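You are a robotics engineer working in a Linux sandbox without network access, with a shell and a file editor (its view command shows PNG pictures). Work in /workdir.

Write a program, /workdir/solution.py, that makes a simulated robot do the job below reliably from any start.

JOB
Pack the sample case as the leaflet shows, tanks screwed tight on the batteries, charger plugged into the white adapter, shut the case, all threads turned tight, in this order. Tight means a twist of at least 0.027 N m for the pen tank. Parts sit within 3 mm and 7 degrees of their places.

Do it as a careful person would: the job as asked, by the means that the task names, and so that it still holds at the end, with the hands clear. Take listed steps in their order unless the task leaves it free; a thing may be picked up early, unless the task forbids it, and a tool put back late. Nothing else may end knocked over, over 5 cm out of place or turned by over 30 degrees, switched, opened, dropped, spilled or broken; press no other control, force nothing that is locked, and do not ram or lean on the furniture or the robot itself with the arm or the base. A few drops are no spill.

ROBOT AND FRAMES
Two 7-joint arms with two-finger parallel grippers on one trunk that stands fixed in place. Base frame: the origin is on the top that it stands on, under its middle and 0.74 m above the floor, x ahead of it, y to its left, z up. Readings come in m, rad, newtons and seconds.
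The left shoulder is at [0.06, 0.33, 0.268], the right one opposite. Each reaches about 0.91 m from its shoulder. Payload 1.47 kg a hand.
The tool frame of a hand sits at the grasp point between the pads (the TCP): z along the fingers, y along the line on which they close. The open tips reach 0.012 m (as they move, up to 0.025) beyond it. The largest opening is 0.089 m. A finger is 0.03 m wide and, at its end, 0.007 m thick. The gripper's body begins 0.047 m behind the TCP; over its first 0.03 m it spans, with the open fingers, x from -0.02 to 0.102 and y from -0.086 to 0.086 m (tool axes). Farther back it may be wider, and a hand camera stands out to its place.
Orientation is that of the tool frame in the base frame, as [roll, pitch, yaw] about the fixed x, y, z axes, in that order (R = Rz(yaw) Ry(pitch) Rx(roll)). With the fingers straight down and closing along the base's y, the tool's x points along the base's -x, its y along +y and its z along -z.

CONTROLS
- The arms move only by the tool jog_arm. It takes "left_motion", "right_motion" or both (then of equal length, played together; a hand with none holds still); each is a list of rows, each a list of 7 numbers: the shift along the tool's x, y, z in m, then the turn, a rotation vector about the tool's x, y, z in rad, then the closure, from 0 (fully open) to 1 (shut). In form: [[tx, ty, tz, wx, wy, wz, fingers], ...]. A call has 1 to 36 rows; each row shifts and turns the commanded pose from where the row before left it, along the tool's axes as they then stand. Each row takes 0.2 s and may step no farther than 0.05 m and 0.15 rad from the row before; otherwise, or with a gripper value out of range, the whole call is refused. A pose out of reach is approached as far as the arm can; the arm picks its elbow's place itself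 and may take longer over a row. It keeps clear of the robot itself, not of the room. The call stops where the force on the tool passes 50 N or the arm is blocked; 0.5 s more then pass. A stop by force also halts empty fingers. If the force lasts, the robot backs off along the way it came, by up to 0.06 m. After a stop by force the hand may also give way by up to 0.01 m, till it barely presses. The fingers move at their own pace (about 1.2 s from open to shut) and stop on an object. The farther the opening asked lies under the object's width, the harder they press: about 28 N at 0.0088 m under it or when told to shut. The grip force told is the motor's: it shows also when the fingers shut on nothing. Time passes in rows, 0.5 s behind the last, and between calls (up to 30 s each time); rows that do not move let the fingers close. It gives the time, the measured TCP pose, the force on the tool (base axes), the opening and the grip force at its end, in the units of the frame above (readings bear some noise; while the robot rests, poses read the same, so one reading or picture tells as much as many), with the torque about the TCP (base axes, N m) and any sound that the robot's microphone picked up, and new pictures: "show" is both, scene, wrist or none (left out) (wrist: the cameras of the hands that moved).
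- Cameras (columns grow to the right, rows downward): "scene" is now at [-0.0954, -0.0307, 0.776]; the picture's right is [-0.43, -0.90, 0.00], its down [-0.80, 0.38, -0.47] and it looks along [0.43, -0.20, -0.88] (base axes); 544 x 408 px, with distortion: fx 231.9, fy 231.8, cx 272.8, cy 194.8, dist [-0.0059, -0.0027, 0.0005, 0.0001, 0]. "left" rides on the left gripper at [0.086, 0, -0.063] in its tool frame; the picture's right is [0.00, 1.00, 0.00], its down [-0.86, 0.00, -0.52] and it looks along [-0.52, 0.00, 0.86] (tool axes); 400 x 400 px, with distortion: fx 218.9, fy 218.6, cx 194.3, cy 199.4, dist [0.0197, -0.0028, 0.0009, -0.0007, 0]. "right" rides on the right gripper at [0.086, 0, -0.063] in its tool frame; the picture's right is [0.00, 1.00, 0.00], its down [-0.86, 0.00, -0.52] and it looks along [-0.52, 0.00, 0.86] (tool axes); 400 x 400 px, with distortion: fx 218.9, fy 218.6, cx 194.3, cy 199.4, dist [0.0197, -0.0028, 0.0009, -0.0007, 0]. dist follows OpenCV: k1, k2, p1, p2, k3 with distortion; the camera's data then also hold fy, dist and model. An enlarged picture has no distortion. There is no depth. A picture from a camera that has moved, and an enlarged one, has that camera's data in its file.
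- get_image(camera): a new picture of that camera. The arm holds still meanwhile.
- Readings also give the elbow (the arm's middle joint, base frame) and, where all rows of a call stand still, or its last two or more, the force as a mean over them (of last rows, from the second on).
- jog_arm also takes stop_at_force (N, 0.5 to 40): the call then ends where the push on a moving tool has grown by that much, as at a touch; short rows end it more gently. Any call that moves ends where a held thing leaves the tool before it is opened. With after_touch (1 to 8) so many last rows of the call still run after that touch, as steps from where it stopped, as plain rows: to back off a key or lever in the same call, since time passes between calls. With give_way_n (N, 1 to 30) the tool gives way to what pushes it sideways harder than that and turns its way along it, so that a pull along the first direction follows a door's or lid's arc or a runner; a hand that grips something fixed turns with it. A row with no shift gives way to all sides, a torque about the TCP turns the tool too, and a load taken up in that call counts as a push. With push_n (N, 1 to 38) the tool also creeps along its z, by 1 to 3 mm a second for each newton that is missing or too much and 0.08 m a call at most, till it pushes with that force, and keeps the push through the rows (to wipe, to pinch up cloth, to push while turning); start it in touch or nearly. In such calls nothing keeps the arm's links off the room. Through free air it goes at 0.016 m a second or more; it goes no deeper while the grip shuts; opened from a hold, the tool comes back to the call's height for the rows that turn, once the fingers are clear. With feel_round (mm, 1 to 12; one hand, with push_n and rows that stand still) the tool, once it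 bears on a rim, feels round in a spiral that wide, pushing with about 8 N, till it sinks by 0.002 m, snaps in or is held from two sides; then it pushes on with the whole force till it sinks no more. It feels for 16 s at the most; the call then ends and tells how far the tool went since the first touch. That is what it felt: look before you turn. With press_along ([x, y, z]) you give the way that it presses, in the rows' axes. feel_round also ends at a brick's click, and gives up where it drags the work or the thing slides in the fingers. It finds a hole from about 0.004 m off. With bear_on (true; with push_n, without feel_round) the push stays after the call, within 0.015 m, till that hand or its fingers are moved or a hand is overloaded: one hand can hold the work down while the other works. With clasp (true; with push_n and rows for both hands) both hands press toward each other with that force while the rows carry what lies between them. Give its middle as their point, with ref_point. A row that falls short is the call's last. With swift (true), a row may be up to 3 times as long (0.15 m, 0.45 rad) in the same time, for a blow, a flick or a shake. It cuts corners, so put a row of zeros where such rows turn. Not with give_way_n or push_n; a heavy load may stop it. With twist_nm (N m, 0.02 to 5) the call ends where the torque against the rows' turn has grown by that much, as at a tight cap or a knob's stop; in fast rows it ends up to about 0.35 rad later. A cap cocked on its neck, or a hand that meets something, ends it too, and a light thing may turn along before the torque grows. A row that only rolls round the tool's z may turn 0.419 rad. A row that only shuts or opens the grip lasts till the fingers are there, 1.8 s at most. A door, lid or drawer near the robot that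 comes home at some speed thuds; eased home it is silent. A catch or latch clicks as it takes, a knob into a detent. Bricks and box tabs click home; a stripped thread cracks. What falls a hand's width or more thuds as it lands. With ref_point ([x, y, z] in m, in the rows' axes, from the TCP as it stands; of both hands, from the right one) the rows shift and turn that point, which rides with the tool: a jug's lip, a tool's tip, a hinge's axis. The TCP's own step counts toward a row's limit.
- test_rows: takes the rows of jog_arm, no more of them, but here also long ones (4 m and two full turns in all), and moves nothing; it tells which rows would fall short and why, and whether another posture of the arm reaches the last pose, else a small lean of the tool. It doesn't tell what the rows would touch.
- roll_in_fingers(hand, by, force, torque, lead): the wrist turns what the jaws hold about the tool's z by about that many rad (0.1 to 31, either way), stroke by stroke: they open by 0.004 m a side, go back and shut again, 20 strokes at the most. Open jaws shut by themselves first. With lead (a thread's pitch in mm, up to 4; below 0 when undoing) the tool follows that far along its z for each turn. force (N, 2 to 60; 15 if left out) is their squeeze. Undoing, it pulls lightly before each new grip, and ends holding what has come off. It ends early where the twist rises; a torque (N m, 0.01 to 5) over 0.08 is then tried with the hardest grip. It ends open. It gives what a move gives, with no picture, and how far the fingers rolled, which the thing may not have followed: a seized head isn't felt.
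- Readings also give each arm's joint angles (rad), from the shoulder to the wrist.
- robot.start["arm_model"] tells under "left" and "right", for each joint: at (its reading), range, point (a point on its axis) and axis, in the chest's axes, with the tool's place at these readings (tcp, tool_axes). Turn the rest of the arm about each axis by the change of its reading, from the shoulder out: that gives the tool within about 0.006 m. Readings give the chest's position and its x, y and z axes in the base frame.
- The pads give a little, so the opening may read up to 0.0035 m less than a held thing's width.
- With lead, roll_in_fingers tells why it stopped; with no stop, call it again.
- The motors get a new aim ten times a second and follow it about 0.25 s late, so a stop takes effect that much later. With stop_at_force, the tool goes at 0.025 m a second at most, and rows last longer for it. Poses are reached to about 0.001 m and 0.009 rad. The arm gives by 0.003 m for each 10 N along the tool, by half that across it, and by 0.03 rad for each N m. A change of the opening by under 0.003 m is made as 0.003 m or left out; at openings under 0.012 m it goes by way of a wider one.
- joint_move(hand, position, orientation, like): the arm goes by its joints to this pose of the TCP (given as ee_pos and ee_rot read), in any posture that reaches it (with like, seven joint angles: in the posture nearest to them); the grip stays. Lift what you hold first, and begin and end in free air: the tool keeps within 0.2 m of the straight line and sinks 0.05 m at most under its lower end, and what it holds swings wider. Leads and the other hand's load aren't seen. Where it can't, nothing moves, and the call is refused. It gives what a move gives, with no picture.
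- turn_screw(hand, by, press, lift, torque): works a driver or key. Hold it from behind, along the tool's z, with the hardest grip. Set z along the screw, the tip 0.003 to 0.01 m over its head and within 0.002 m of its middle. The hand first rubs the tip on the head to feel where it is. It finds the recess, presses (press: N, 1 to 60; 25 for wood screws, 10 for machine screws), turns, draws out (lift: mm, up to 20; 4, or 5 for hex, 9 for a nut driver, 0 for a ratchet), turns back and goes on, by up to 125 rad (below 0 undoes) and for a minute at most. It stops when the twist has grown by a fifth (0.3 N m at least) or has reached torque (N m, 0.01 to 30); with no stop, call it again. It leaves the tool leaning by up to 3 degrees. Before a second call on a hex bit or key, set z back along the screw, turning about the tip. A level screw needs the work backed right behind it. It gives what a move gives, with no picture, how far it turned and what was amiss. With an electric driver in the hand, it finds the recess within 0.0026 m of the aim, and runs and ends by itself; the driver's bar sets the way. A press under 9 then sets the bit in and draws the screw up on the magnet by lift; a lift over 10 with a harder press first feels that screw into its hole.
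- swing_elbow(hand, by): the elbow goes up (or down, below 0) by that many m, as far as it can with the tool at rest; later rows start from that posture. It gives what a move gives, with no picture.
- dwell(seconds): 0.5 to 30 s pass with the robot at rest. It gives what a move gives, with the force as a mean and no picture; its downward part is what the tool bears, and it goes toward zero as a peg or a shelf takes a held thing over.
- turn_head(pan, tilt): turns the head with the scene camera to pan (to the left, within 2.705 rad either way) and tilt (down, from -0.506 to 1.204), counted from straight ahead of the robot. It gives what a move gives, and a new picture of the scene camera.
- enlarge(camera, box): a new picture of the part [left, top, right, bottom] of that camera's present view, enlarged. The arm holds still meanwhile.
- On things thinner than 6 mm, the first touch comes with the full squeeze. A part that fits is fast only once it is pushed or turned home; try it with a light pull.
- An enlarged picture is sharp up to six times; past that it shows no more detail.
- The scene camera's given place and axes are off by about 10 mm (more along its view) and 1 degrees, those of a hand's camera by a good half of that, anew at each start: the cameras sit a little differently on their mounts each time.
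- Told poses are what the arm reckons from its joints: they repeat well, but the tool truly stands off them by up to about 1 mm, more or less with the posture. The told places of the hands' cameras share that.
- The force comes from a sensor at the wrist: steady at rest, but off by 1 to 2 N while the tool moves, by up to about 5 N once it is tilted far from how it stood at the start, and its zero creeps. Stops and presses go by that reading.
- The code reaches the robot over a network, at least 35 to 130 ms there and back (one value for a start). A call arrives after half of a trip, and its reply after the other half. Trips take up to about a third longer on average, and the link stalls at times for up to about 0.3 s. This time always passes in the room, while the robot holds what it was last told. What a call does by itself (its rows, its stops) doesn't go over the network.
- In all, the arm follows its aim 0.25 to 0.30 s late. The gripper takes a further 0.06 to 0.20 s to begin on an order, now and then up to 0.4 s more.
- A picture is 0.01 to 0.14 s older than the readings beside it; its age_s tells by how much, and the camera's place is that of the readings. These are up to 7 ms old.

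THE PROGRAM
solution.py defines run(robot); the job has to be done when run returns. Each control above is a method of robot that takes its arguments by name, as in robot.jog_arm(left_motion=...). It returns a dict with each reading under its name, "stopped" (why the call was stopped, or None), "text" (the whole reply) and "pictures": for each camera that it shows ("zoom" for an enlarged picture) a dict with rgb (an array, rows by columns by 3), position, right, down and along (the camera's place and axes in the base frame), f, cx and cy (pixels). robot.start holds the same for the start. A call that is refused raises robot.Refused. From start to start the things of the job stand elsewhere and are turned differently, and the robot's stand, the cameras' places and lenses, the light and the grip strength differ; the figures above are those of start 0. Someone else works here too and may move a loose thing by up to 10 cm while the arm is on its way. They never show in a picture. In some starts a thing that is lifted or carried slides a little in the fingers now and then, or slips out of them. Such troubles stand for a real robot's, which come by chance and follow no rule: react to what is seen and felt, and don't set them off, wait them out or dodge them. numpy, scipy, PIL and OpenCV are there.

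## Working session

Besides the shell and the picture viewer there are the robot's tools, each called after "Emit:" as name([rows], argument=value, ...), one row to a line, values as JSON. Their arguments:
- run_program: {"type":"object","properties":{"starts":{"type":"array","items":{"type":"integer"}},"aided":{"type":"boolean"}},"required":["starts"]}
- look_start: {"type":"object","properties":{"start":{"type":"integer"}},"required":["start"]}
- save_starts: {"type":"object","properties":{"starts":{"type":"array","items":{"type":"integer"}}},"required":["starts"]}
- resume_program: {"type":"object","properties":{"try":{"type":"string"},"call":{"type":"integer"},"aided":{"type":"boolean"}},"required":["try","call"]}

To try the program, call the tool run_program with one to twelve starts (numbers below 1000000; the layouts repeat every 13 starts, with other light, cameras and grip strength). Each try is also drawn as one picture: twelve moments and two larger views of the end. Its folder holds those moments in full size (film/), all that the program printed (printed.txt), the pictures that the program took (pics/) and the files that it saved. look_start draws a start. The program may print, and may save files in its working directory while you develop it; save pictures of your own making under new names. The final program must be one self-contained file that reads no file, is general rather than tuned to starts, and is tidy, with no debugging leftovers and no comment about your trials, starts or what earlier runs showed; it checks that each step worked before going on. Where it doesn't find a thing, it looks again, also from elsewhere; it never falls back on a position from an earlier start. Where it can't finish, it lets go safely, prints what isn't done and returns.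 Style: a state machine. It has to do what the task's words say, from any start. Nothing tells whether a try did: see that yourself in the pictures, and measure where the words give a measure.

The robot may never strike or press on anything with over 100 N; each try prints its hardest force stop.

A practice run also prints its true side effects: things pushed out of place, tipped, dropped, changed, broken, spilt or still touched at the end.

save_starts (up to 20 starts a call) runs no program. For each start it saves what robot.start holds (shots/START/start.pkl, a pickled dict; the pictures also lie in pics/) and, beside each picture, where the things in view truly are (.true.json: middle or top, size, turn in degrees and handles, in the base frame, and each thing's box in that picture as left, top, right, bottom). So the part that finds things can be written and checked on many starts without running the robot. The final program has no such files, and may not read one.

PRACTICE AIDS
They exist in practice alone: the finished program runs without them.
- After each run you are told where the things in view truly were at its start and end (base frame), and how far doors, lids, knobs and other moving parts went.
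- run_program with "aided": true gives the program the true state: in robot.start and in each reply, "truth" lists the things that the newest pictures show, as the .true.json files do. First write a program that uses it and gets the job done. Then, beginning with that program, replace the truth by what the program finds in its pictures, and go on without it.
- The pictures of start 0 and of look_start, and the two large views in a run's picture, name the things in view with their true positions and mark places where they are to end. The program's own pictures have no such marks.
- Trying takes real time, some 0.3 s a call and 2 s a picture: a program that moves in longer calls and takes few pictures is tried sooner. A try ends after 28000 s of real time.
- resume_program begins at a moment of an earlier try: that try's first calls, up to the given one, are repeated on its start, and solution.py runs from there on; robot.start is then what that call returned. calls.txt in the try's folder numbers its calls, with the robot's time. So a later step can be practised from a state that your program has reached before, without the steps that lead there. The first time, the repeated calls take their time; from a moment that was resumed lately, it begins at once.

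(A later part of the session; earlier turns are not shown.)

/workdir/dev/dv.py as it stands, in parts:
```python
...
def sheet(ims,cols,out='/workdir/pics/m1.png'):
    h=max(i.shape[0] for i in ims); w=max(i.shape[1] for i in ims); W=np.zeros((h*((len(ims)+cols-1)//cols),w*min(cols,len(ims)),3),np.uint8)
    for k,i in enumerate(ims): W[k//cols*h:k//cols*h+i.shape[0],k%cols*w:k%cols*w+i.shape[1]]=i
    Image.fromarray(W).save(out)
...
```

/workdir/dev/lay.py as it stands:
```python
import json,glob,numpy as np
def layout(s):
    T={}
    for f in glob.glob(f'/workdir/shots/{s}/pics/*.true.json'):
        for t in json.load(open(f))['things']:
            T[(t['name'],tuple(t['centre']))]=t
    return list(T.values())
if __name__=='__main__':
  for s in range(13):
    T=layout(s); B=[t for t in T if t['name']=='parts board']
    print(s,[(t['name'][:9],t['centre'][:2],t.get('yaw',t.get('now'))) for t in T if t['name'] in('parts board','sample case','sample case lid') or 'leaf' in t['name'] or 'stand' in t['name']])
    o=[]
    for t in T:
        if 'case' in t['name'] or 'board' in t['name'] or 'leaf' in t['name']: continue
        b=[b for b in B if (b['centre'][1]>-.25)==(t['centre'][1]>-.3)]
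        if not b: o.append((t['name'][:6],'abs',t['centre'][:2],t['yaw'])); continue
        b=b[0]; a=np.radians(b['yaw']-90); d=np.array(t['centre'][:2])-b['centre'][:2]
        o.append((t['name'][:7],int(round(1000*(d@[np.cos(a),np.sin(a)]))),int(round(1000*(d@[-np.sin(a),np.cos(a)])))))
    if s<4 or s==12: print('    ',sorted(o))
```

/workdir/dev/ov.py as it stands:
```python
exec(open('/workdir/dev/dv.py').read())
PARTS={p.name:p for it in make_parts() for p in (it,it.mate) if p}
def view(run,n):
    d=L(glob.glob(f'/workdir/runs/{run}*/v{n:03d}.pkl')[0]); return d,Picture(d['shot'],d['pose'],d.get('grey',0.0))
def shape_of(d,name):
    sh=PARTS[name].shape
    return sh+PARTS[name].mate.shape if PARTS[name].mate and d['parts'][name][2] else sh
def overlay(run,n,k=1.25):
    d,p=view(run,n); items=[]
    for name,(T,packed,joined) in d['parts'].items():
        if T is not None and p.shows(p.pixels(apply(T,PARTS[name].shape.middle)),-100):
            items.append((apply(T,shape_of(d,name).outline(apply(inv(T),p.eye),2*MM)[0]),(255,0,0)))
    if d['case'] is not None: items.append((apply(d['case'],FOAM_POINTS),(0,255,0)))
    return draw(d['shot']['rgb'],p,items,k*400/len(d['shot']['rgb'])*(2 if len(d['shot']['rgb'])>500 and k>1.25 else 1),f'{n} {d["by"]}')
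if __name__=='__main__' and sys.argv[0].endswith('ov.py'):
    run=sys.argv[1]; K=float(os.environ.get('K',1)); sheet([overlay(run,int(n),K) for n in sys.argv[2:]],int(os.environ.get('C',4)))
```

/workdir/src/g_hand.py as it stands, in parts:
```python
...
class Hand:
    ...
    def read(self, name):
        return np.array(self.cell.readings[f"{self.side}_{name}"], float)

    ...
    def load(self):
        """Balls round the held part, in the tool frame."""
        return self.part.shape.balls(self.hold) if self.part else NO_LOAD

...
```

View /workdir/pics/m1.png

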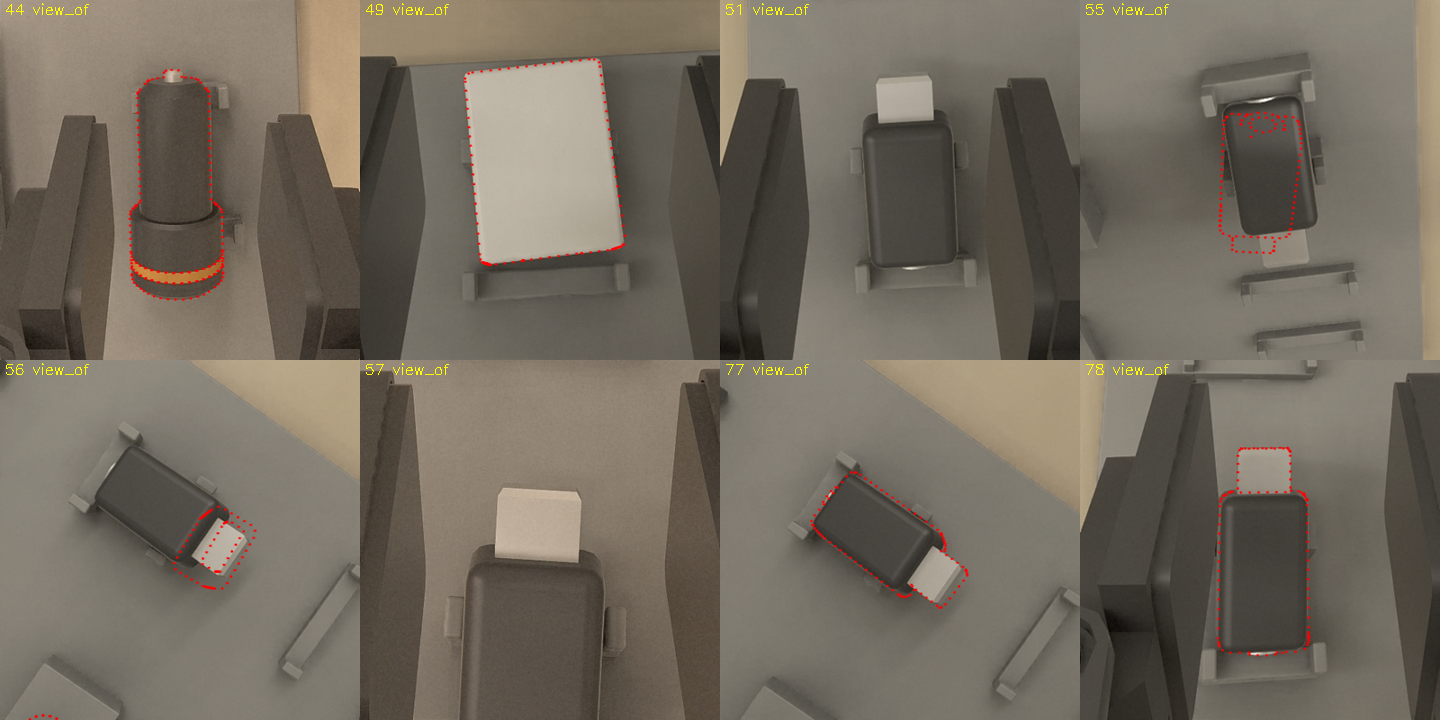

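```bash
cd /workdir; awk '/DROP tank/{f=1} /PICK car adapter/{exit} f' runs/036_start53/log.txt | cut -c1-190 | grep -v -E "still|  true" | head -40;  python3 - <<'E'
import pickle,glob
prev=None
for n in range(7,41):
    d=pickle.load(open(f'/workdir/runs/036_start53/v{n:03d}.pkl','rb'))
    s=[(t['name'][:9],[round(x,3) for x in t['centre']],t.get('yaw'),t.get('tilt')) for t in d['truth'] or [] if t['name'][:4] in('seal','plug') or t['name']=='parts board' and t['centre'][1]>-.2]
    if s!=prev: print(n,d['by'],d['side'],d['call'],s)
    prev=s
E
sed -n 160,200p runs/036_start53/calls.txt | cut -c1-150
```

```text
DROP tank 2  right [0.29 0.01 0.08] in case [0.03 0.3  0.05]
  TROUBLE the tank 2 slipped out of the right hand [call 167]
RECOVER tank 2 [call 167, t 289, real 501]
SEARCH tank 2 [call 167, t 289, real 501]
    v27 find tank 2 [0.77 0.36 0.09 0.04 0.  ]
PINPOINT tank 2 [call 177, t 299, real 515]
    v29 find tank 2 [0.79 0.4  0.19 0.18 0.08]
    v29 pinpoint 0.9 0.87 0.0 [303.09  -6.7   10.82] [-0.22  0.98 -0.  ]
    v29 pinpoint 0.52 0.63 0.0 [304.72 -13.84  10.89] [ 0.22 -0.98  0.  ]
PICK tank 2 [call 184, t 307, real 528]
    v29 pick tank 2 right 0 2.07
    v30 resting tank 2 0.88 0.91 [ 0.9  -0.28  0.   -0.02 -0.    0.05]
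HAND_OVER tank 2 [call 195, t 329, real 551]
    v31 held tank 2 0.37 0.37 [ 0.27 -0.62 -3.41 -0.11 -0.22 -0.35]
    [200] heard thud
    v32    slid 0.95 [ 1.99 -0.4   3.01  0.71 -8.94 -1.15]
    v32 sight tank 2 0.95 [ 0.16  0.49  2.71 -8.93 -0.66  1.19]
    v32    adopted -1.95 -8.98
    v33 held tank 2 0.8 0.88 [-0.3   0.53  0.28 -0.81  0.85  0.62]
PICK purple battery [call 218, t 356, real 595]
    v33 pick purple battery right 0 2.6
    v34 resting purple battery 0.88 0.84 [ 0.09 -0.46  0.   -0.39  0.03 -0.51]
START_THREAD purple battery [call 233, t 376, real 620]
    v35 held purple battery 0.76 0.77 [-0.07 -0.15 -0.85  0.05  0.48  0.12]
    v36 held tank 2 1.0 0.97 [-0.08 -0.31  0.26 -0.1   0.52  0.08]
    v37 held purple battery 0.76 0.75 [ 0.    0.01 -0.81 -0.01  0.43  0.02]
    v39 sight purple battery 0.81 [ 0.36  0.01  0.73  0.42  0.43 -0.46]
    v39 sight tank 2 0.84 [-0.43 -0.28 -0.25 -0.13  0.42 -0.62]
    v39 misfit [-21.27  -0.59   0.82] [-0.   -0.03  0.78]
    v39 touch True [ 0.82 -0.05 -0.29] [ 0.7 -1.4  0.5]
    v39 turned [-2.62 -1.05 -0.09] [0.7 2.7 3.4] [ 0.05  0.13 -0.16]
    v39 pulled 0.1 [ 0.86 -0.67 -0.21] [ 1.9 -1.9 -0.1]
    v39 pulled 2.54 [ 1.61 -0.6  -0.01] [ 2.6 -3.9 -1.6]
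TIGHTEN purple battery [call 252, t 400, real 661]
    v39 rolled 12.81 0.01
    v39 rolled 0.02 0.01
PLACE purple battery [call 256, t 472, real 755]
    v40 case 1.0 [ 0.    0.06  0.05 -0.09 -0.03 -0.03]
    v41 held purple battery 0.92 0.92 [ 0.26 -0.08 -0.71 -0.04  0.11 -0.15]
    v42 held purple battery 0.95 0.91 [ 0.   -0.01 -0.72 -0.01  0.12 -0.05]
7 visit right 25 [('seal tin', [0.259, 0.128, 0.014], 97.0, 0), ('plug-in c', [0.199, -0.01, 0.02], 97.0, 90)]
27 visit left 177 [('seal tin', [0.259, 0.129, 0.014], 97.0, 0), ('plug-in c', [0.2, -0.01, 0.02], 97.0, 90)]
31 check_hold right 199 [('seal tin', [0.544, 0.149, -0.442], -179.0, 89), ('plug-in c', [0.197, -0.008, 0.021], 100.0, 117)]
32 reach_mouthpiece left 206 [('seal tin', [1.199, 0.458, -0.724], 60.0, 88), ('plug-in c', [0.197, -0.008, 0.021], 100.0, 117)]
160 280.3 s jog_arm
161 281.7 s jog_arm
162 283.4 s jog_arm
163 284.6 s jog_arm
164 286.0 s joint_move
165 286.9 s joint_move
166 287.9 s jog_arm
167 289.2 s jog_arm
168 291.3 s joint_move
169 292.9 s joint_move
170 294.2 s joint_move
171 295.8 s jog_arm
172 297.5 s joint_move
173 299.2 s joint_move
174 299.2 s enlarge
175 299.3 s enlarge
176 299.4 s enlarge
177 299.4 s enlarge
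178 301.3 s jog_arm
179 303.0 s joint_move
180 303.1 s enlarge
181 303.9 s jog_arm
182 305.4 s joint_move
183 306.8 s joint_move
184 306.9 s enlarge
185 313.4 s joint_move
186 315.2 s joint_move
187 317.2 s jog_arm
188 319.6 s joint_move
189 321.2 s joint_move
190 321.3 s enlarge
191 323.2 s jog_arm
192 324.0 s jog_arm
193 325.6 s jog_arm
194 327.0 s jog_arm
195 328.6 s jog_arm
196 330.3 s jog_arm
197 331.6 s joint_move
198 332.9 s joint_move
199 332.9 s enlarge
200 334.7 s joint_move
```

```bash
cd /workdir; K=1.2 C=3 python3 dev/ov.py 036_start53 28 30 31; ls runs/036_start53/film | head -30
```

```text
00_0s.png
01_37s.png
02_112s.png
03_157s.png
04_313s.png
05_482s.png
06_740s.png
07_1032s.png
08_1270s.png
09_1490s.png
10_1841s.png
11_2106s.png
```

View /workdir/pics/m1.png

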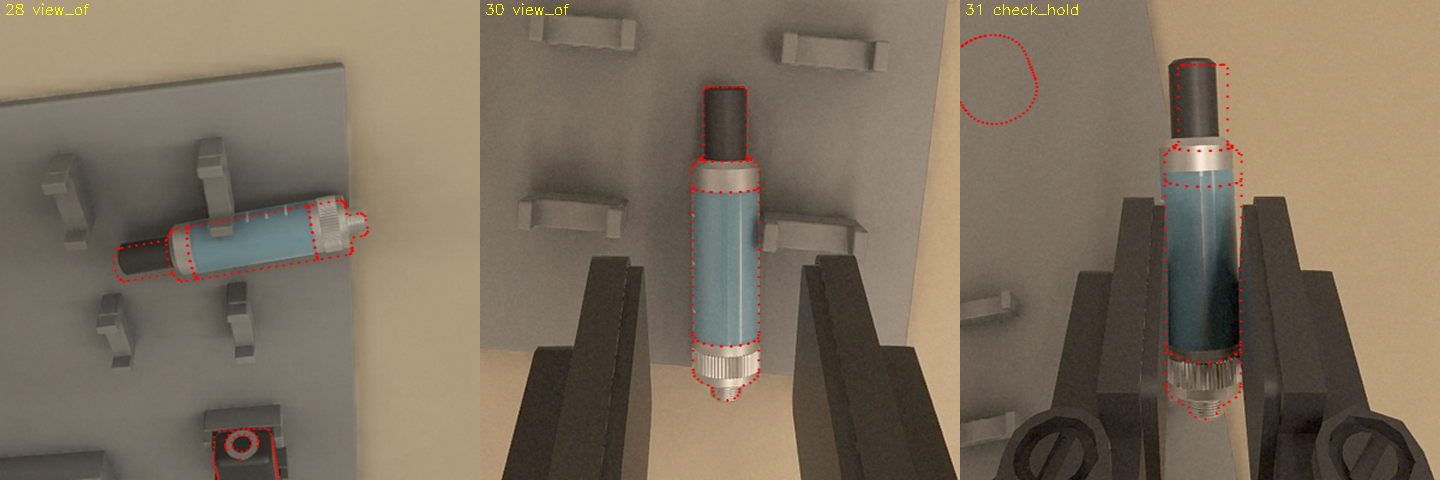

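```bash
cd /workdir
awk '/DROP coil/{f=1} f' runs/036_start52/log.txt | cut -c1-170 | grep -v -E "still|  true" | head -36; echo; awk '/DROP tin/{f=1} f' runs/036_start55/log.txt | cut -c1-170 | grep -v -E "still|  true" | head -22; echo;  awk '/DROP tank/{f=1} f' runs/036_start56/log.txt | cut -c1-170 | grep -v -E "still|  true" | head -22; echo;  awk '/DROP charger/{f=1} f' runs/036_start57/log.txt | cut -c1-170 | grep -v -E "still|  true" | head -12
```

```text
DROP coil 3 joined left [0.27 0.01 0.08] in case [-0.09  0.22  0.05]
  TROUBLE the coil 3 slipped out of the left hand [call 667]
RECOVER coil 3 [call 667, t 1004, real 1502]
SEARCH coil 3 [call 667, t 1004, real 1502]
    v107 find coil 3 [0.75 0.66 0.22 0.12 0.11]
PINPOINT coil 3 [call 674, t 1008, real 1512]
    v109 find coil 3 [0.65 0.65 0.6  0.2  0.16]
    v109 pinpoint 0.81 0.52 0.0 [271.46  98.28  13.36] [0.04 1.   0.04]
    v109 pinpoint 0.82 0.58 0.0 [270.92  99.76  11.63] [-0.03 -1.   -0.03]
PICK coil 3 [call 681, t 1018, real 1526]
    v109 pick coil 3 None None inf
    v109 detour right 0.02 [0.28 0.19 0.01] [-1.  0.  0.]
    v110 resting coil 3 0.74 0.49 [ 1.65  0.55  0.    0.09  0.03 -1.25]
  TROUBLE the coil 3 is not where it was [call 688]
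RECOVER coil 3 [call 688, t 1034, real 1543]
SEARCH coil 3 [call 688, t 1034, real 1543]
    v111 find coil 3 [0.72 0.62 0.23 0.14 0.11]
PINPOINT coil 3 [call 700, t 1045, real 1562]
    v113 find coil 3 [0.65 0.65 0.62 0.18 0.12]
    v113 pinpoint 0.82 0.46 0.0 [271.34  98.21  13.32] [0.04 1.   0.02]
    v113 pinpoint 0.82 0.6 0.0 [271.68  99.69  12.82] [-0.02 -1.   -0.04]
PICK coil 3 [call 707, t 1054, real 1577]
    v113 pick coil 3 None None inf
    v113 detour right 0.02 [0.26 0.19 0.01] [ 0.71 -0.71  0.  ]
    v114 resting coil 3 0.88 0.59 [ 0.4   0.71 -0.   -0.31  0.06 -1.25]
PUT_DOWN coil 3 [call 719, t 1078, real 1601]
    v115 held coil 3 0.17 0.26 [-0.27 -0.34 -0.79  0.01 -0.14 -0.05]
PICK coil 3 [call 726, t 1090, real 1619]
    v115 pick coil 3 None None inf
    v115 detour right 0.01 [0.29 0.19 0.01] [-1.  0. -0.]
    v116 resting coil 3 0.36 0.32 [ 0.68 -1.61  0.   -0.39  1.01 -0.  ]
  TROUBLE the coil 3 is not where it was [call 730]
RECOVER coil 3 [call 730, t 1096, real 1628]
SEARCH coil 3 [call 730, t 1096, real 1628]
    v117 find coil 3 [0.39 0.21 0.12 0.09 0.09]
    v118 find coil 3 [0.5  0.16 0.11 0.1  0.09]

DROP tin joined left [0.31 0.03 0.07] in case [-0.    0.27  0.04]
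  TROUBLE the tin slipped out of the left hand [call 632]
RECOVER tin [call 632, t 970, real 1439]
SEARCH tin [call 632, t 970, real 1439]
    v96 find tin [0.54 0.5  0.3  0.28]
    v97 find tin [0.5  0.49 0.3  0.3 ]
    v98 find tin [0.62 0.59 0.59 0.45 0.45]
PINPOINT tin [call 655, t 995, real 1477]
    v100 find tin [0.23 0.22 0.13 0.11]
  TROUBLE the tin is not where it seemed to be [call 665]
RECOVER tin [call 665, t 1009, real 1492]
SEARCH tin [call 665, t 1009, real 1492]
    v101 find tin [0.29 0.28 0.11 0.09]
    v102 find tin [0.28 0.27 0.11 0.1 ]
    v103 find tin [0.39 0.39 0.38 0.26 0.23]
    v103 find tin [0.39 0.39 0.38 0.29 0.28]
    v104 find tin [0.35 0.35 0.32 0.31 0.18]
    v105 find tin []
    v106 find tin []
    v107 find tin []
    v108 find tin []
    v108 find tin [0.39 0.39 0.38 0.35 0.35]

DROP tank 2  right [0.31 0.   0.07] in case [0.08 0.22 0.04]
  TROUBLE the tank 2 slipped out of the right hand [call 155]
RECOVER tank 2 [call 155, t 277, real 510]
SEARCH tank 2 [call 155, t 277, real 510]
    v27 find tank 2 [0.72 0.32 0.3  0.29 0.18]
PINPOINT tank 2 [call 164, t 286, real 525]
    v29 find tank 2 [0.75 0.24 0.16 0.12 0.09]
    v29 pinpoint 0.91 0.88 0.0 [294.62 -18.14  10.84] [ 0.16  0.99 -0.01]
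    v29 pinpoint 0.55 0.66 0.0 [293.46 -25.33  10.89] [-0.16 -0.99 -0.  ]
PICK tank 2 [call 171, t 294, real 538]
    v29 pick tank 2 right 0 2.09
    v30 resting tank 2 0.82 0.88 [ 0.41 -0.15  0.    0.07 -0.01  0.15]
  TROUBLE the right hand met something on its way to the tank 2 [call 180]
RECOVER tank 2 [call 180, t 311, real 552]
SEARCH tank 2 [call 182, t 314, real 557]
    v31 find tank 2 [0.64 0.24 0.23 0.13 0.11]
PINPOINT tank 2 [call 191, t 322, real 567]
    v33 find tank 2 [0.75 0.43 0.25 0.17 0.17]
    v33 pinpoint 0.91 0.9 0.0 [295.26 -16.64  10.69] [ 0.15  0.99 -0.  ]
    v33 pinpoint 0.53 0.64 0.0 [294.11 -23.83  10.59] [-0.16 -0.99 -0.  ]
PICK tank 2 [call 198, t 331, real 580]
    v33 pick tank 2 right 2 4.75

DROP charger joined left [0.3  0.01 0.08] in case [0.05 0.3  0.05]
  TROUBLE the charger slipped out of the left hand [call 356]
RECOVER charger [call 356, t 593, real 928]
SEARCH charger [call 356, t 593, real 928]
    v56 find charger [0.26 0.22 0.21 0.19 0.18]
    v57 find charger [0.24 0.2  0.19 0.19 0.19]
    v58 find charger [0.27 0.24 0.18 0.17 0.16]
    v58 find charger [0.27 0.26 0.24 0.24 0.22]
    v59 find charger [0.23 0.2  0.19 0.16 0.14]
    v60 find charger [0.25 0.21 0.21 0.2  0.2 ]
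    v61 find charger [0.17 0.17 0.14 0.14 0.13]
    v62 find charger [0.25 0.16 0.15 0.14 0.13]
```

```bash
cd /workdir; cat dev/t3.py | head -50; cat dev/dv.py; cat dev/off.py; cat dev/sim.py
```

```text
import numpy as np
def outline(s,d,lean):
    # lean>0: top toward +x of part ; s = axial place of the lowest corner's centre (lean!=0), d = lowest point below axis
    a=np.radians(lean); P=[]
    for sg in(-1,1):
        t=np.linspace(0,np.pi/2,10); P+=list(zip(sg*(12+4*np.sin(t)),4-4*np.cos(t)))+[(sg*16,h) for h in np.arange(4,30,1.)]
    P+=[(x,0) for x in np.arange(-12,12,1.)]
    R=np.array([[np.cos(a),np.sin(a)],[-np.sin(a),np.cos(a)]]); P=np.array(P)@R.T
    o=np.array([s,-d-P[:,1].min()]); 
    xs=np.arange(-90,90,.25); Q=(np.c_[xs,0*xs]-o)@R
    pad=(np.abs(Q[:,0])<14.5)&(Q[:,1]>1.6)
    dep=-(np.array([[14.5,1.6],[-14.5,1.6]])@R.T+o)[:,1].min()
    return P+o,xs[pad],dep
def dist(P,r):
    b=np.c_[np.maximum(r[0]-P[:,0],P[:,0]-r[1]),np.maximum(r[2]-P[:,1],P[:,1]-r[3])]
    return (np.linalg.norm(np.maximum(b,0),axis=1)+np.minimum(b.max(1),0)).min()
parts=dict(
 battery=dict(posts=[(-14,-8.5),(-76,-70)],body=(-78,0),slot=(-35.5,-7.5),foam=.75,other=[]),
 bottle=dict(posts=[(4,9.5),(49,54.5)],body=(2,40),slot=(9,31),foam=.2,other=[]),
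 carbody=dict(posts=[(7,12.5),(45,50.5)],body=(21,52),slot=(27,49),foam=-1.7,other=[(0,20.5,-8,8)]),
 carhead=dict(posts=[(7,12.5),(45,50.5)],body=(2,20),slot=(27,49),foam=-1.7,other=[]),
 charger=dict(posts=[(-7,-1.5),(-31.5,-26.5)],body=(-31.5,-2),slot=(0,0),foam=-.6,other=[]),
 tank=dict(posts=[(2.5,8),(39.5,45)],body=(1,46),slot=(-99,99),foam=-20,other=[]),
)
for n,p in parts.items():
  print(n)
  for lean in(-45,-35,-25,-20,-15,0,15,20,25,35,45):
    out=[]
    for rel in(0,2,4,6):
        best=None
        for d in (4,5,6,7,8):
          for s in np.arange(p['body'][0]-16,p['body'][1]+16,.5):
            P,x,dep=outline(s,d,lean); x=x[(x>p['body'][0])&(x<p['body'][1])]
            if len(x)<2 or dep<3: continue
            obs=[(a,b,-20,-2) for a,b in p['posts']]+p['other']
            m=min(dist(P,r) for r in obs)
            f=p['foam']-rel; m2=min(dist(P,r) for r in[(-200,p['slot'][0],-30,f),(p['slot'][1],200,-30,f)])
            sc=min(m,m2+.5,2)+.02*np.ptp(x)+.1*min(dep,5)
            if best is None or sc>best[0]: best=(sc,s,d,m,m2,x[0],x[-1],dep)
        out.append('r%d s%.1f d%d m%.1f/%.1f c%.0f..%.0f'%(rel,*best[1:7]) if best and min(best[3],best[4]+.5)>.9 else '-')
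        if best and min(best[3],best[4]+.5)>1.8: break
    if set(out)!={'-'}: print('  ',lean,' | '.join(out))
exec(open('/workdir/dev/off.py').read())
from PIL import Image
A0=np.arctan2(0.518,0.8555); MNT=shift(0.086,0,-0.063); MNT[:3,:3]=np.array([[0,1,0],[-np.cos(A0),0,-np.sin(A0)],[-np.sin(A0),0,np.cos(A0)]]).T
def toolof(st,h):
    T=shift(*st[h+'_ee_pos']); T[:3,:3]=Rotation.from_euler('xyz',st[h+'_ee_rot']).as_matrix(); return T
def draw(rgb,pic,items,k=2,txt=''):
    im=cv2.resize((255*(rgb/255.)**0.7).astype(np.uint8),None,fx=k,fy=k,interpolation=cv2.INTER_CUBIC)
    for P,c in items:
        for u in (pic.pixels(P)+.5)*k-.5:
            if 0<=u[0]<im.shape[1]-1 and 0<=u[1]<im.shape[0]-1: im[int(round(u[1])),int(round(u[0]))]=c; cv2.circle(im,(int(u[0]*16),int(u[1]*16)),10,c,-1,cv2.LINE_AA,4)
    cv2.putText(im,txt,(4,14),0,.5,(255,255,0)); return im
def sheet(ims,cols,out='/workdir/pics/m1.png'):
    h=max(i.shape[0] for i in ims); w=max(i.shape[1] for i in ims); W=np.zeros((h*((len(ims)+cols-1)//cols),w*min(cols,len(ims)),3),np.uint8)
    for k,i in enumerate(ims): W[k//cols*h:k//cols*h+i.shape[0],k%cols*w:k%cols*w+i.shape[1]]=i
    Image.fromarray(W).save(out)
def mm(x,y,z,yaw): return shift(x*MM,y*MM,z*MM)@turn(z=yaw*DEG)
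def oldpic(f,s,h):
    d=L(f); T=toolof(d['st'],h)
    return d,Picture(d['pic'],T@L('/workdir/dev/ms.pkl')[s,h]),T
class Rb:
    Refused=Exception
BOARD={'tank 1':('L',mm(105,-85,20,90)),'tank 2':('L',mm(55,-85,20,90)),'charger':('L',mm(-28,-75,20,180)),'adapter':('L',mm(-70,-75,20,180)),'car adapter':('L',mm(-95,53,20,-90)),'tin':('L',mm(60,55,4,0)@UPRIGHT),
 'purple battery':('R',mm(55,72,20,90)),'white battery':('R',mm(105,72,20,90)),**{f'coil {i+1}':('L',mm(-28,y,9,0)@UPRIGHT) for i,y in enumerate((0,40,80))},**{f'{n} bottle':('R',mm(-25,y,20,180)) for n,y in(('green',80),('red',30),('brown',-20),('yellow',-70))}}
BOARD['white adapter']=BOARD.pop('adapter'); BOARD['tin']=('L',mm(60,55,4,180)@UPRIGHT)
Cell.note=lambda self,*a: print('   ',*a)
def seats(c):
    for p in c.items:
        k=p.name.split()[0]
        if 'bottle' in p.name: p.seat=placed_at(-8.5,BOTTLE_ROWS[BOTTLE_COLOURS.index(k)],-.2,180)
        if 'battery' in p.name: p.seat=placed_at(PEN_ROWS[PEN_COLOURS.index(k)],-31,-.75,90)
def mock(s):
    Rb.start=L(f'/workdir/shots/{s%13}/start.pkl'); m=Packer(Rb); c=m.cell; o=truth(s); c.case=o['case']; c.case_known=True; c.lid_angle=(72 if s%13==8 else 98)*DEG; seats(c)
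    for p in c.parts: b,T=BOARD[p.name]; p.pose=o[b]@T; p.known=True
    return m
import os; os.environ['OMP_NUM_THREADS']='1'; os.environ['OPENBLAS_NUM_THREADS']='1'
import glob,pickle,time,sys,json
sys.path.insert(0,'/workdir/dev')
exec(''.join(open(f).read() for f in sorted(glob.glob('/workdir/src/*.py'))))
np.set_printoptions(precision=4,suppress=True,linewidth=170)
from lay import layout
def L(f): return pickle.load(open(f,'rb'))
OFF={'pen tank':None,'plug-in charger':(-16,-75,90),'white mains adapter':(-90,-75,90),'seal tin':(60,55,90),'car adapter':(-95,24,180),
 'purple pen battery':(55,31,90+90),'white pen battery':(105,31,180),'cherry sample bottle':(-56,30,270),'menthol sample bottle':(-56,80,270),'tobacco sample bottle':(-56,-20,270),'vanilla sample bottle':(-56,-70,270)}
def truth(s):
    T=layout(s%13); o={}
    for t in T:
        if t['name']=='sample case': o['case']=shift(*t['centre'][:2],0.026)@turn(z=(t['yaw']-90)*DEG)
        if OFF.get(t['name']):
            x,y,a=OFF[t['name']]; o['R' if t['centre'][1]<-.3 else 'L']=shift(*t['centre'][:2])@turn(z=(t['yaw']-a)*DEG)@shift(-x*MM,-y*MM)
    return o
# offline kinematic mock: python3 dev/sim.py LAYOUTS [drop=NAME seed=N v=1]
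exec(open('/workdir/dev/dv.py').read())
import traceback
OPT=dict(a.split('=') for a in sys.argv[1:] if '=' in a); V=int(OPT.get('v',0)); W={}
class Pic:
    def __init__(s,h): s.eye=(h.tool@h.mount)[:3,3]
class Fake:
    class Refused(Exception): pass
    def __init__(s,n):
        s.start=L(f'/workdir/shots/{n}/start.pkl'); s.arm={k:Arm(s.start,k) for k in('left','right')}; s.q={k:np.array(s.start[k+'_joint angles']) for k in s.arm}; s.w={k:FULL_OPENING for k in s.arm}; s.n=0; s.tools={k:toolof(s.start,k) for k in s.arm}
    def reply(s,k,**x):
        s.n+=1; T=s.tools[k]; h=W['m'].cell.hands[k]
        if h.part and h.part.name==OPT.get('drop','').replace('_',' ') and not W['dropped'] and T[2,3]>.07 and W['R'].random()<.35:
            p=h.part; R=W['R']; st=p.stances(); st=st[int(OPT['st'])] if 'st' in OPT else st[R.integers(len(st))]
            for _ in range(99):
                at=T[:3,3]*(1,1,0)+np.r_[R.normal(0,.04,2),0]; at[2]=.026*(box_distance(W['case'],(.09,.126,1),at)<0)
                P=shift(*at)@turn(z=R.uniform(-np.pi,np.pi))@p.shape.resting(st); c=p.shape.balls(P)
                if (ball_distance(W['m'].cell.clutter(p),c[:,:3])>c[:,3]+.004).all() and .12<at[0]<.43 and apply(inv(W['case']),at)[0]>-.07 or abs(apply(inv(W['case']),at)[1])>.17 and .12<at[0]<.43 and (ball_distance(W['m'].cell.clutter(p),c[:,:3])>c[:,3]+.004).all(): break
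            W['true'][p]=P; W['dropped']=True; s.w[k]=0.; W['log'].append('DROP(%.2f %.2f %.2f x=%s)'%(*at,P[:3,0].round(1)))
        return {k+'_ee_pos':T[:3,3].copy(),k+'_ee_rot':Rotation.from_matrix(T[:3,:3]).as_euler('xyz'),k+'_joint angles':s.q[k],k+'_grip_width':s.w[k],'stopped':None,**x}
    def jog_arm(s,**a):
        k='left' if 'left_motion' in a else 'right'; h=W['m'].cell.hands[k]; x={}
        for r in a[k+'_motion']:
            assert np.linalg.norm(r[:3])<=.05 and np.linalg.norm(r[3:6])<=.15,r
            s.tools[k]=s.tools[k]@nudge(np.eye(4),np.array(r[:6])); q,ok=s.arm[k].solve(s.tools[k],s.q[k][None],6); s.q[k]=q[0]
            if not ok[0]: x['out of reach']='mock'; s.tools[k]=s.arm[k].tool(q[0]); break
            s.w[k]=FULL_OPENING*(1-r[6]) if r[6]<1 else W.pop('width',s.w[k] if h.part else 0.)
        g=h.planner(walls=ROOM if W['state'] in('shut','open_lid') else None).clearance(s.q[k][None],True)[0]
        if g<W['gap'][0]: W['gap']=(g,W['state'],W['m'].part and W['m'].part.name)
        return s.reply(k,**x)
    def joint_move(s,hand,position,orientation,like):
        s.q[hand]=np.array(like); s.tools[hand]=toolof({'_ee_pos':position,'_ee_rot':orientation},''); W['moves']+=1; return s.reply(hand)
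    def roll_in_fingers(s,hand,**a): return {**s.reply(hand),'stopped':'asked','fingers rolled':0.}
Cell.note=lambda self,*a: V and a[0] in('pick','detour','lid') and print('   ',*a)
Hand.look=lambda h,*a: Pic(h); Hand.overview=lambda h: Pic(h); Hand.calibrate=lambda h:0
Cell.measure_case=Cell.measure_held=lambda *a:0; Cell.sight=lambda c,p,h: h.held; check_seat=lambda *a:0
def _mr(c,p,*a):
    p.known=close_by(p.pose@shift(*p.shape.middle),p.alike(W['true'][p],p.pose)@shift(*p.shape.middle),.012,9)
    if not p.known: raise Trouble(p.name+' not where it was')
Cell.measure_resting=_mr
def _fc(f,p): f.cell.case=W['case']; f.cell.case_known=True; seats(f.cell)
def _pp(f,p): f.look_at(p.centre,(.18,.24,.32),0.,(3,10,18),(0,-45,45,-90,90,-135,135)); p.level_known=True
Finder.pinpoint=_pp
def _fp(f,views,m,on_racks=False):
    for p in f.missing():
        p.pose,p.known,p.level_known=W['true'][p],True,on_racks
        if on_racks: f.cell.racks[p]=p.shape.balls(raised(p.pose,-.01))
def _nb(f,*a):
    o=W['o']; f.bare=(box_distance(o['L'],(.125,.11,1),f.table)>.005)&(box_distance(o['R'],(.125,.11,1),f.table)>.005)&(box_distance(o['case']@shift(-.03),(.12,.126,1),f.table)>.005)&(f.table[:,0]<.45)&(f.table[:,0]>.13)
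def _fl(f):
    f.look_at(apply(f.cell.lid(75*DEG),(.12,0,0)),(.28,),heading(f.cell.case[:3,0]),(25,35)); f.cell.lid_angle=W['lid']
Finder.find_case,Finder.find_parts,Finder.note_bare,Finder.find_lid=_fc,_fp,_nb,_fl
_g=Hand.grasp
def _grasp(h,p,T,w): W['width']=w-MM; _g(h,p,T,w)
Hand.grasp=_grasp
_r=Hand.release
def _rel(h,g): W['true'][h.part]=h.held; _r(h,g)
Hand.release=_rel
_mv=Hand.move
def _move(h,goal,speed=.1,**o):
    by=sys._getframe(1).f_code.co_name; f=o.get('stop_at_force'); back={'put_down':8,'place':1,'shut_lid':6}.get(by) if f else None
    if by=='plug_in' and f and f>10: h.cell.sounds.append('snap'); back=14
    if by=='shut_lid' and f: h.cell.sounds.append('click')
    if by=='start_thread':
        if f: _mv(h,shift(*.004*h.held[:3,0])@goal); return True
        h.cell.readings['right_wrist_force']=np.array(h.cell.readings['right_wrist_force'])+2*h.held[:3,0]
    if back: _mv(h,raised(goal,back*MM)); return True
    return _mv(h,goal,speed,**o)
Hand.move=_move
def _wrap(name):
    f=getattr(Packer,name)
    def g(self):
        W['state']=name; t=time.time()
        if name=='open_lid': W['lid']=92*DEG; W['log'].append('OPEN')
        if V: print(name.upper(),self.part and self.part.name)
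        try: return f(self)
        except Trouble as e: W['log'].append(f'{name}!{e}'); raise
        except Exception: traceback.print_exc(); raise
        finally:
            if name=='pick':
                h=self.cell.holder(self.part); W['log'].append(self.part.name[:3]+':'+(h.side[0] if h else '-')+('*' if h and h.set_down else ''))
            if name=='put_down': W['log'].append('down')
            if time.time()-t>15: W['log'].append('[%s %.0fs]'%(name,time.time()-t))
    setattr(Packer,name,g)
for _s in State:
    if _s.name not in('PLAN','END'): _wrap(_s.name.lower())
import io,contextlib
for s in [int(a) for a in sys.argv[1:] if '=' not in a]:
    t0=time.time(); r=Fake(s%13); m=Packer(r); o=truth(s); W.update(m=m,o=o,case=o['case'],lid=(72 if s%13==8 else 99)*DEG,log=[],gap=(1,),moves=0,dropped=False,R=np.random.default_rng(s+100*int(OPT.get('seed',0))),true={p:o[BOARD[p.name][0]]@BOARD[p.name][1] for p in m.cell.parts})
    with contextlib.redirect_stdout(sys.stdout if V else io.StringIO()): m.run()
    log=W['log']
    if 'drop' in OPT:
        k=next((i for i,x in enumerate(log) if x.startswith('DROP')),0); log=[x for i,x in enumerate(log) if i>=k and (i<k+7 or '!' in x)]
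    print(s,'OK' if m.is_shut else 'FAIL',' '.join(log),'| gap %.0f %s'%(W['gap'][0]*1e3,W['gap'][1:]),'calls',r.n,'moves',W['moves'],'%.0fs'%(time.time()-t0),flush=True)
```

```bash
cd /workdir; python3 - <<'E'
import sys; sys.argv=['x']
exec(open('/workdir/dev/ov.py').read())
sheet([overlay(r,n,.9) for r,n in [('036_start52',108),('036_start52',109),('036_start52',114),('036_start52',115),('036_start52',116),('036_start55',99),('036_start55',100),('036_start56',28),('036_start56',30),('036_start53',136),('036_start53',137),('036_start52',110)]],4)
for r,n,k in [('036_start52',109,'spare'),('036_start52',116,'spare'),('036_start55',99,'seal')]:
    d,p=view(r,n); print([(t['centre'],t.get('yaw'),t.get('tilt')) for t in d['truth'] if t['name'].startswith(k)])
E
```

```text
[([0.271, 0.1, 0.011], -34.0, 93), ([0.377, -0.161, 0.03], -12.0, 0), ([0.384, -0.136, 0.03], -12.0, 0)]
[([0.271, 0.184, 0.007], -2.0, 93), ([0.377, -0.161, 0.03], -12.0, 0), ([0.384, -0.136, 0.03], -12.0, 0)]
[([0.302, -0.003, 0.028], 46.0, 0)]
```

View /workdir/pics/m1.png

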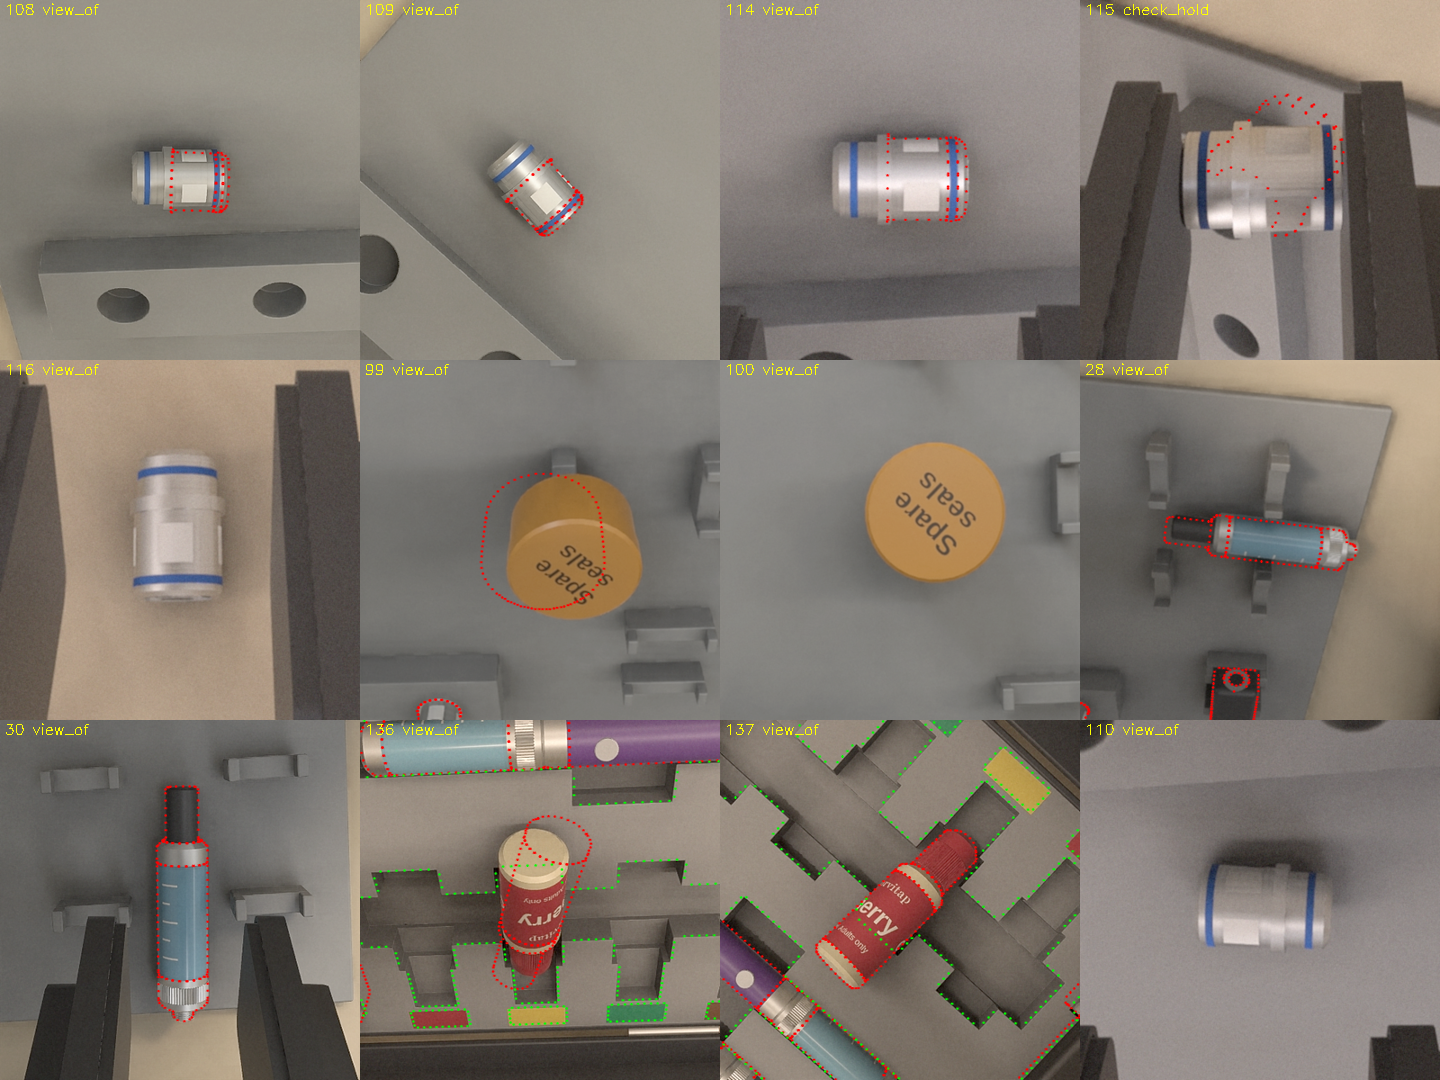

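```bash
cd /workdir; grep -B4 "slipped out" runs/02[4-9]*/log.txt runs/03[0-4]*/log.txt | grep -v -E "still|  true" | cut -c1-170; python3 - <<'E'
import pickle,glob,collections,numpy as np
W=collections.defaultdict(set)
for f in sorted(glob.glob('/workdir/runs/03[246]*/v*.pkl')):
    d=pickle.load(open(f,'rb'))
    if d['by']=='check_hold':
        t,op,name,hold=d['hands'][d['side']]
        if name: W[name.split()[-1] if not name[-1].isdigit() else name.split()[0],d['side'] if 'tank' in name else ''].add((f.split('/')[-2],round(op*1e3,1)))
for k,v in W.items():
    a=np.array(sorted(x[1] for x in v)); print(k,len(a),a[:4],np.median(a),a[-4:])
E
```

```text
runs/026_start37/log.txt-SEARCH tin [call 478, t 778, real 1091]
runs/026_start37/log.txt-PLACE tin [call 487, t 788, real 1104]
runs/026_start37/log.txt-    [491] stop joint_move: stopped (left hand): the held thing left the tool; the commanded pose is now the measured one
runs/026_start37/log.txt-    [491] heard thud
runs/026_start37/log.txt:  TROUBLE the tin slipped out of the left hand [call 491]
--
runs/032_start44/log.txt-    v86 held coil 1 0.87 0.87 [-0.02 -0.01  2.92 -0.03 -0.08  0.02]
runs/032_start44/log.txt-    [496] stop jog_arm: stopped in row 1 (left hand): the held thing left the tool; the commanded pose is now the measured one
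runs/032_start44/log.txt:  TROUBLE the coil 1 slipped out of the left hand [call 496]
--
runs/034_start42/log.txt-    v79 pick coil 1 left 1 2.45
runs/034_start42/log.txt-    v80 resting coil 1 0.9 0.87 [-0.26 -0.58 -0.06 -0.08  0.62 -0.  ]
runs/034_start42/log.txt-PLACE coil 1 [call 512, t 822, real 1109]
runs/034_start42/log.txt-    [514] stop joint_move: stopped (left hand): the held thing left the tool; the commanded pose is now the measured one
runs/034_start42/log.txt:  TROUBLE the coil 1 slipped out of the left hand [call 514]
('tank', 'right') 23 [13.5 13.5 13.6 13.6] 13.7 [13.7 13.7 13.7 13.9]
('tank', 'left') 30 [8.7 8.8 8.8 8.8] 9.149999999999999 [9.3 9.3 9.3 9.4]
('battery', '') 24 [13.5 13.5 13.6 13.6] 13.7 [13.7 13.7 13.9 14. ]
('adapter', '') 40 [19.1 19.1 19.1 19.1] 24.7 [30.  30.1 30.1 30.1]
('charger', '') 21 [19.9 19.9 19.9 19.9] 20.0 [20.1 20.2 20.4 44. ]
('bottle', '') 36 [18.2 18.3 18.3 18.3] 18.55 [18.9 18.9 18.9 18.9]
('tin', '') 16 [31.4 31.4 31.5 31.5] 31.6 [31.6 31.7 31.8 31.9]
('coil', '') 16 [12.7 12.7 12.8 12.8] 12.850000000000001 [12.9 12.9 12.9 21.1]
```

```bash
cd /workdir; grep -B12 -A25 "slipped out" runs/032_start44/log.txt | grep -v -E "still|  true" | cut -c1-170; python3 - <<'E'
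import pickle
d=pickle.load(open('/workdir/runs/036_start53/v031.pkl','rb')); print(d['hands']['right'][1])
E
sed -n 488,497p runs/032_start44/calls.txt;  grep -B12 -A12 "slipped out" runs/026_start37/log.txt | grep -v -E "still|  true" | cut -c1-170
```

```text
PICK coil 1 [call 478, t 764, real 909]
    v82 pick coil 1 left 1 2.42
    v83 resting coil 1 0.89 0.86 [ 0.25  0.03 -0.21 -0.06  0.73  0.  ]
PLACE coil 1 [call 488, t 779, real 923]
    v84 case 1.0 [-1.48  0.4  -0.03  0.03 -0.07 -0.18]
    v85 held coil 1 0.87 0.87 [ 0.3   0.06  2.78 -0.   -0.07 -0.01]
    v86 held coil 1 0.87 0.87 [-0.02 -0.01  2.92 -0.03 -0.08  0.02]
    [496] stop jog_arm: stopped in row 1 (left hand): the held thing left the tool; the commanded pose is now the measured one
  TROUBLE the coil 1 slipped out of the left hand [call 496]
RECOVER coil 1 [call 496, t 786, real 934]
SEARCH coil 1 [call 498, t 789, real 937]
    v87 find coil 1 [0.61 0.16 0.05 0.   0.  ]
PINPOINT coil 1 [call 507, t 798, real 951]
    v89 resting coil 1 0.81 0.7 [-1.62 -0.11 -2.35  2.23 -2.   -0.04]
PICK coil 1 [call 514, t 807, real 962]
    v89 pick coil 1 left 1 1.78
    v90 resting coil 1 0.84 0.79 [-0.34  0.1  -0.34  0.03  0.41  0.02]
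PLACE coil 1 [call 526, t 826, real 982]
    v91 case 1.0 [-0.19  0.27  0.06 -0.01 -0.01  0.22]
    v92 held coil 1 0.87 0.87 [ 0.15  0.07  2.3  -0.04  1.13  0.04]
    v93 held coil 1 0.95 0.95 [-0.2  -0.01 -0.17 -0.09  0.1   0.05]
    v93 seat coil 1 [-0.06 -0.08  5.62] [0.4 0.9 0.8]
    v93 seat coil 1 [ 0.9  -1.31  6.92] [0.2 0.6 1.7]
    v93 seat coil 1 [-0.22  0.63  0.02] [-0.1  1.8  4.1]
    v94 seated coil 1 0.86 0.92 [-0.4   0.36  0.01] [0.06 0.02 1.69]
PICK coil 2 [call 551, t 852, real 1018]
    v94 pick coil 2 left 1 2.41
    v95 resting coil 2 0.9 0.84 [-0.26 -0.29 -0.35  0.12  0.84  0.  ]
PLACE coil 2 [call 560, t 864, real 1029]
    v96 case 1.0 [ 0.3  -0.01 -0.11  0.06 -0.03  0.02]
0.0139
488 778.7 s jog_arm
489 780.4 s joint_move
490 782.0 s joint_move
491 782.1 s enlarge
492 782.3 s enlarge
493 784.2 s jog_arm
494 784.3 s enlarge
495 785.4 s jog_arm
496 785.8 s jog_arm
497 786.7 s jog_arm
SEARCH tin [call 444, t 729, real 1035]
PLACE tin [call 453, t 738, real 1048]
  TROUBLE the case is not where it was [call 458]
RECOVER tin [call 458, t 750, real 1059]
SEARCH tin [call 461, t 753, real 1062]
PLACE tin [call 470, t 763, real 1075]
  TROUBLE the case is not where it was [call 475]
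RECOVER tin [call 475, t 775, real 1088]
SEARCH tin [call 478, t 778, real 1091]
PLACE tin [call 487, t 788, real 1104]
    [491] stop joint_move: stopped (left hand): the held thing left the tool; the commanded pose is now the measured one
    [491] heard thud
  TROUBLE the tin slipped out of the left hand [call 491]
RECOVER tin [call 491, t 798, real 1116]
SEARCH tin [call 492, t 800, real 1117]
    v80 find tin [0.58]
PICK tin [call 501, t 809, real 1129]
    v80 pick tin left 0 2.27
    v81 resting tin 0.96 0.76
PLACE tin [call 512, t 827, real 1145]
  TROUBLE the case is not where it was [call 515]
    sample case [ -0.35  -0.33 -13.06] 85.0 0
    white pen battery [ 62.62 -72.58  -1.35] 175.0 90
    purple pen battery [ 31.49 -72.04  -1.21] 175.0 90
    tobacco sample bottle [-39.54 -99.75   0.11] -95.0 90
```

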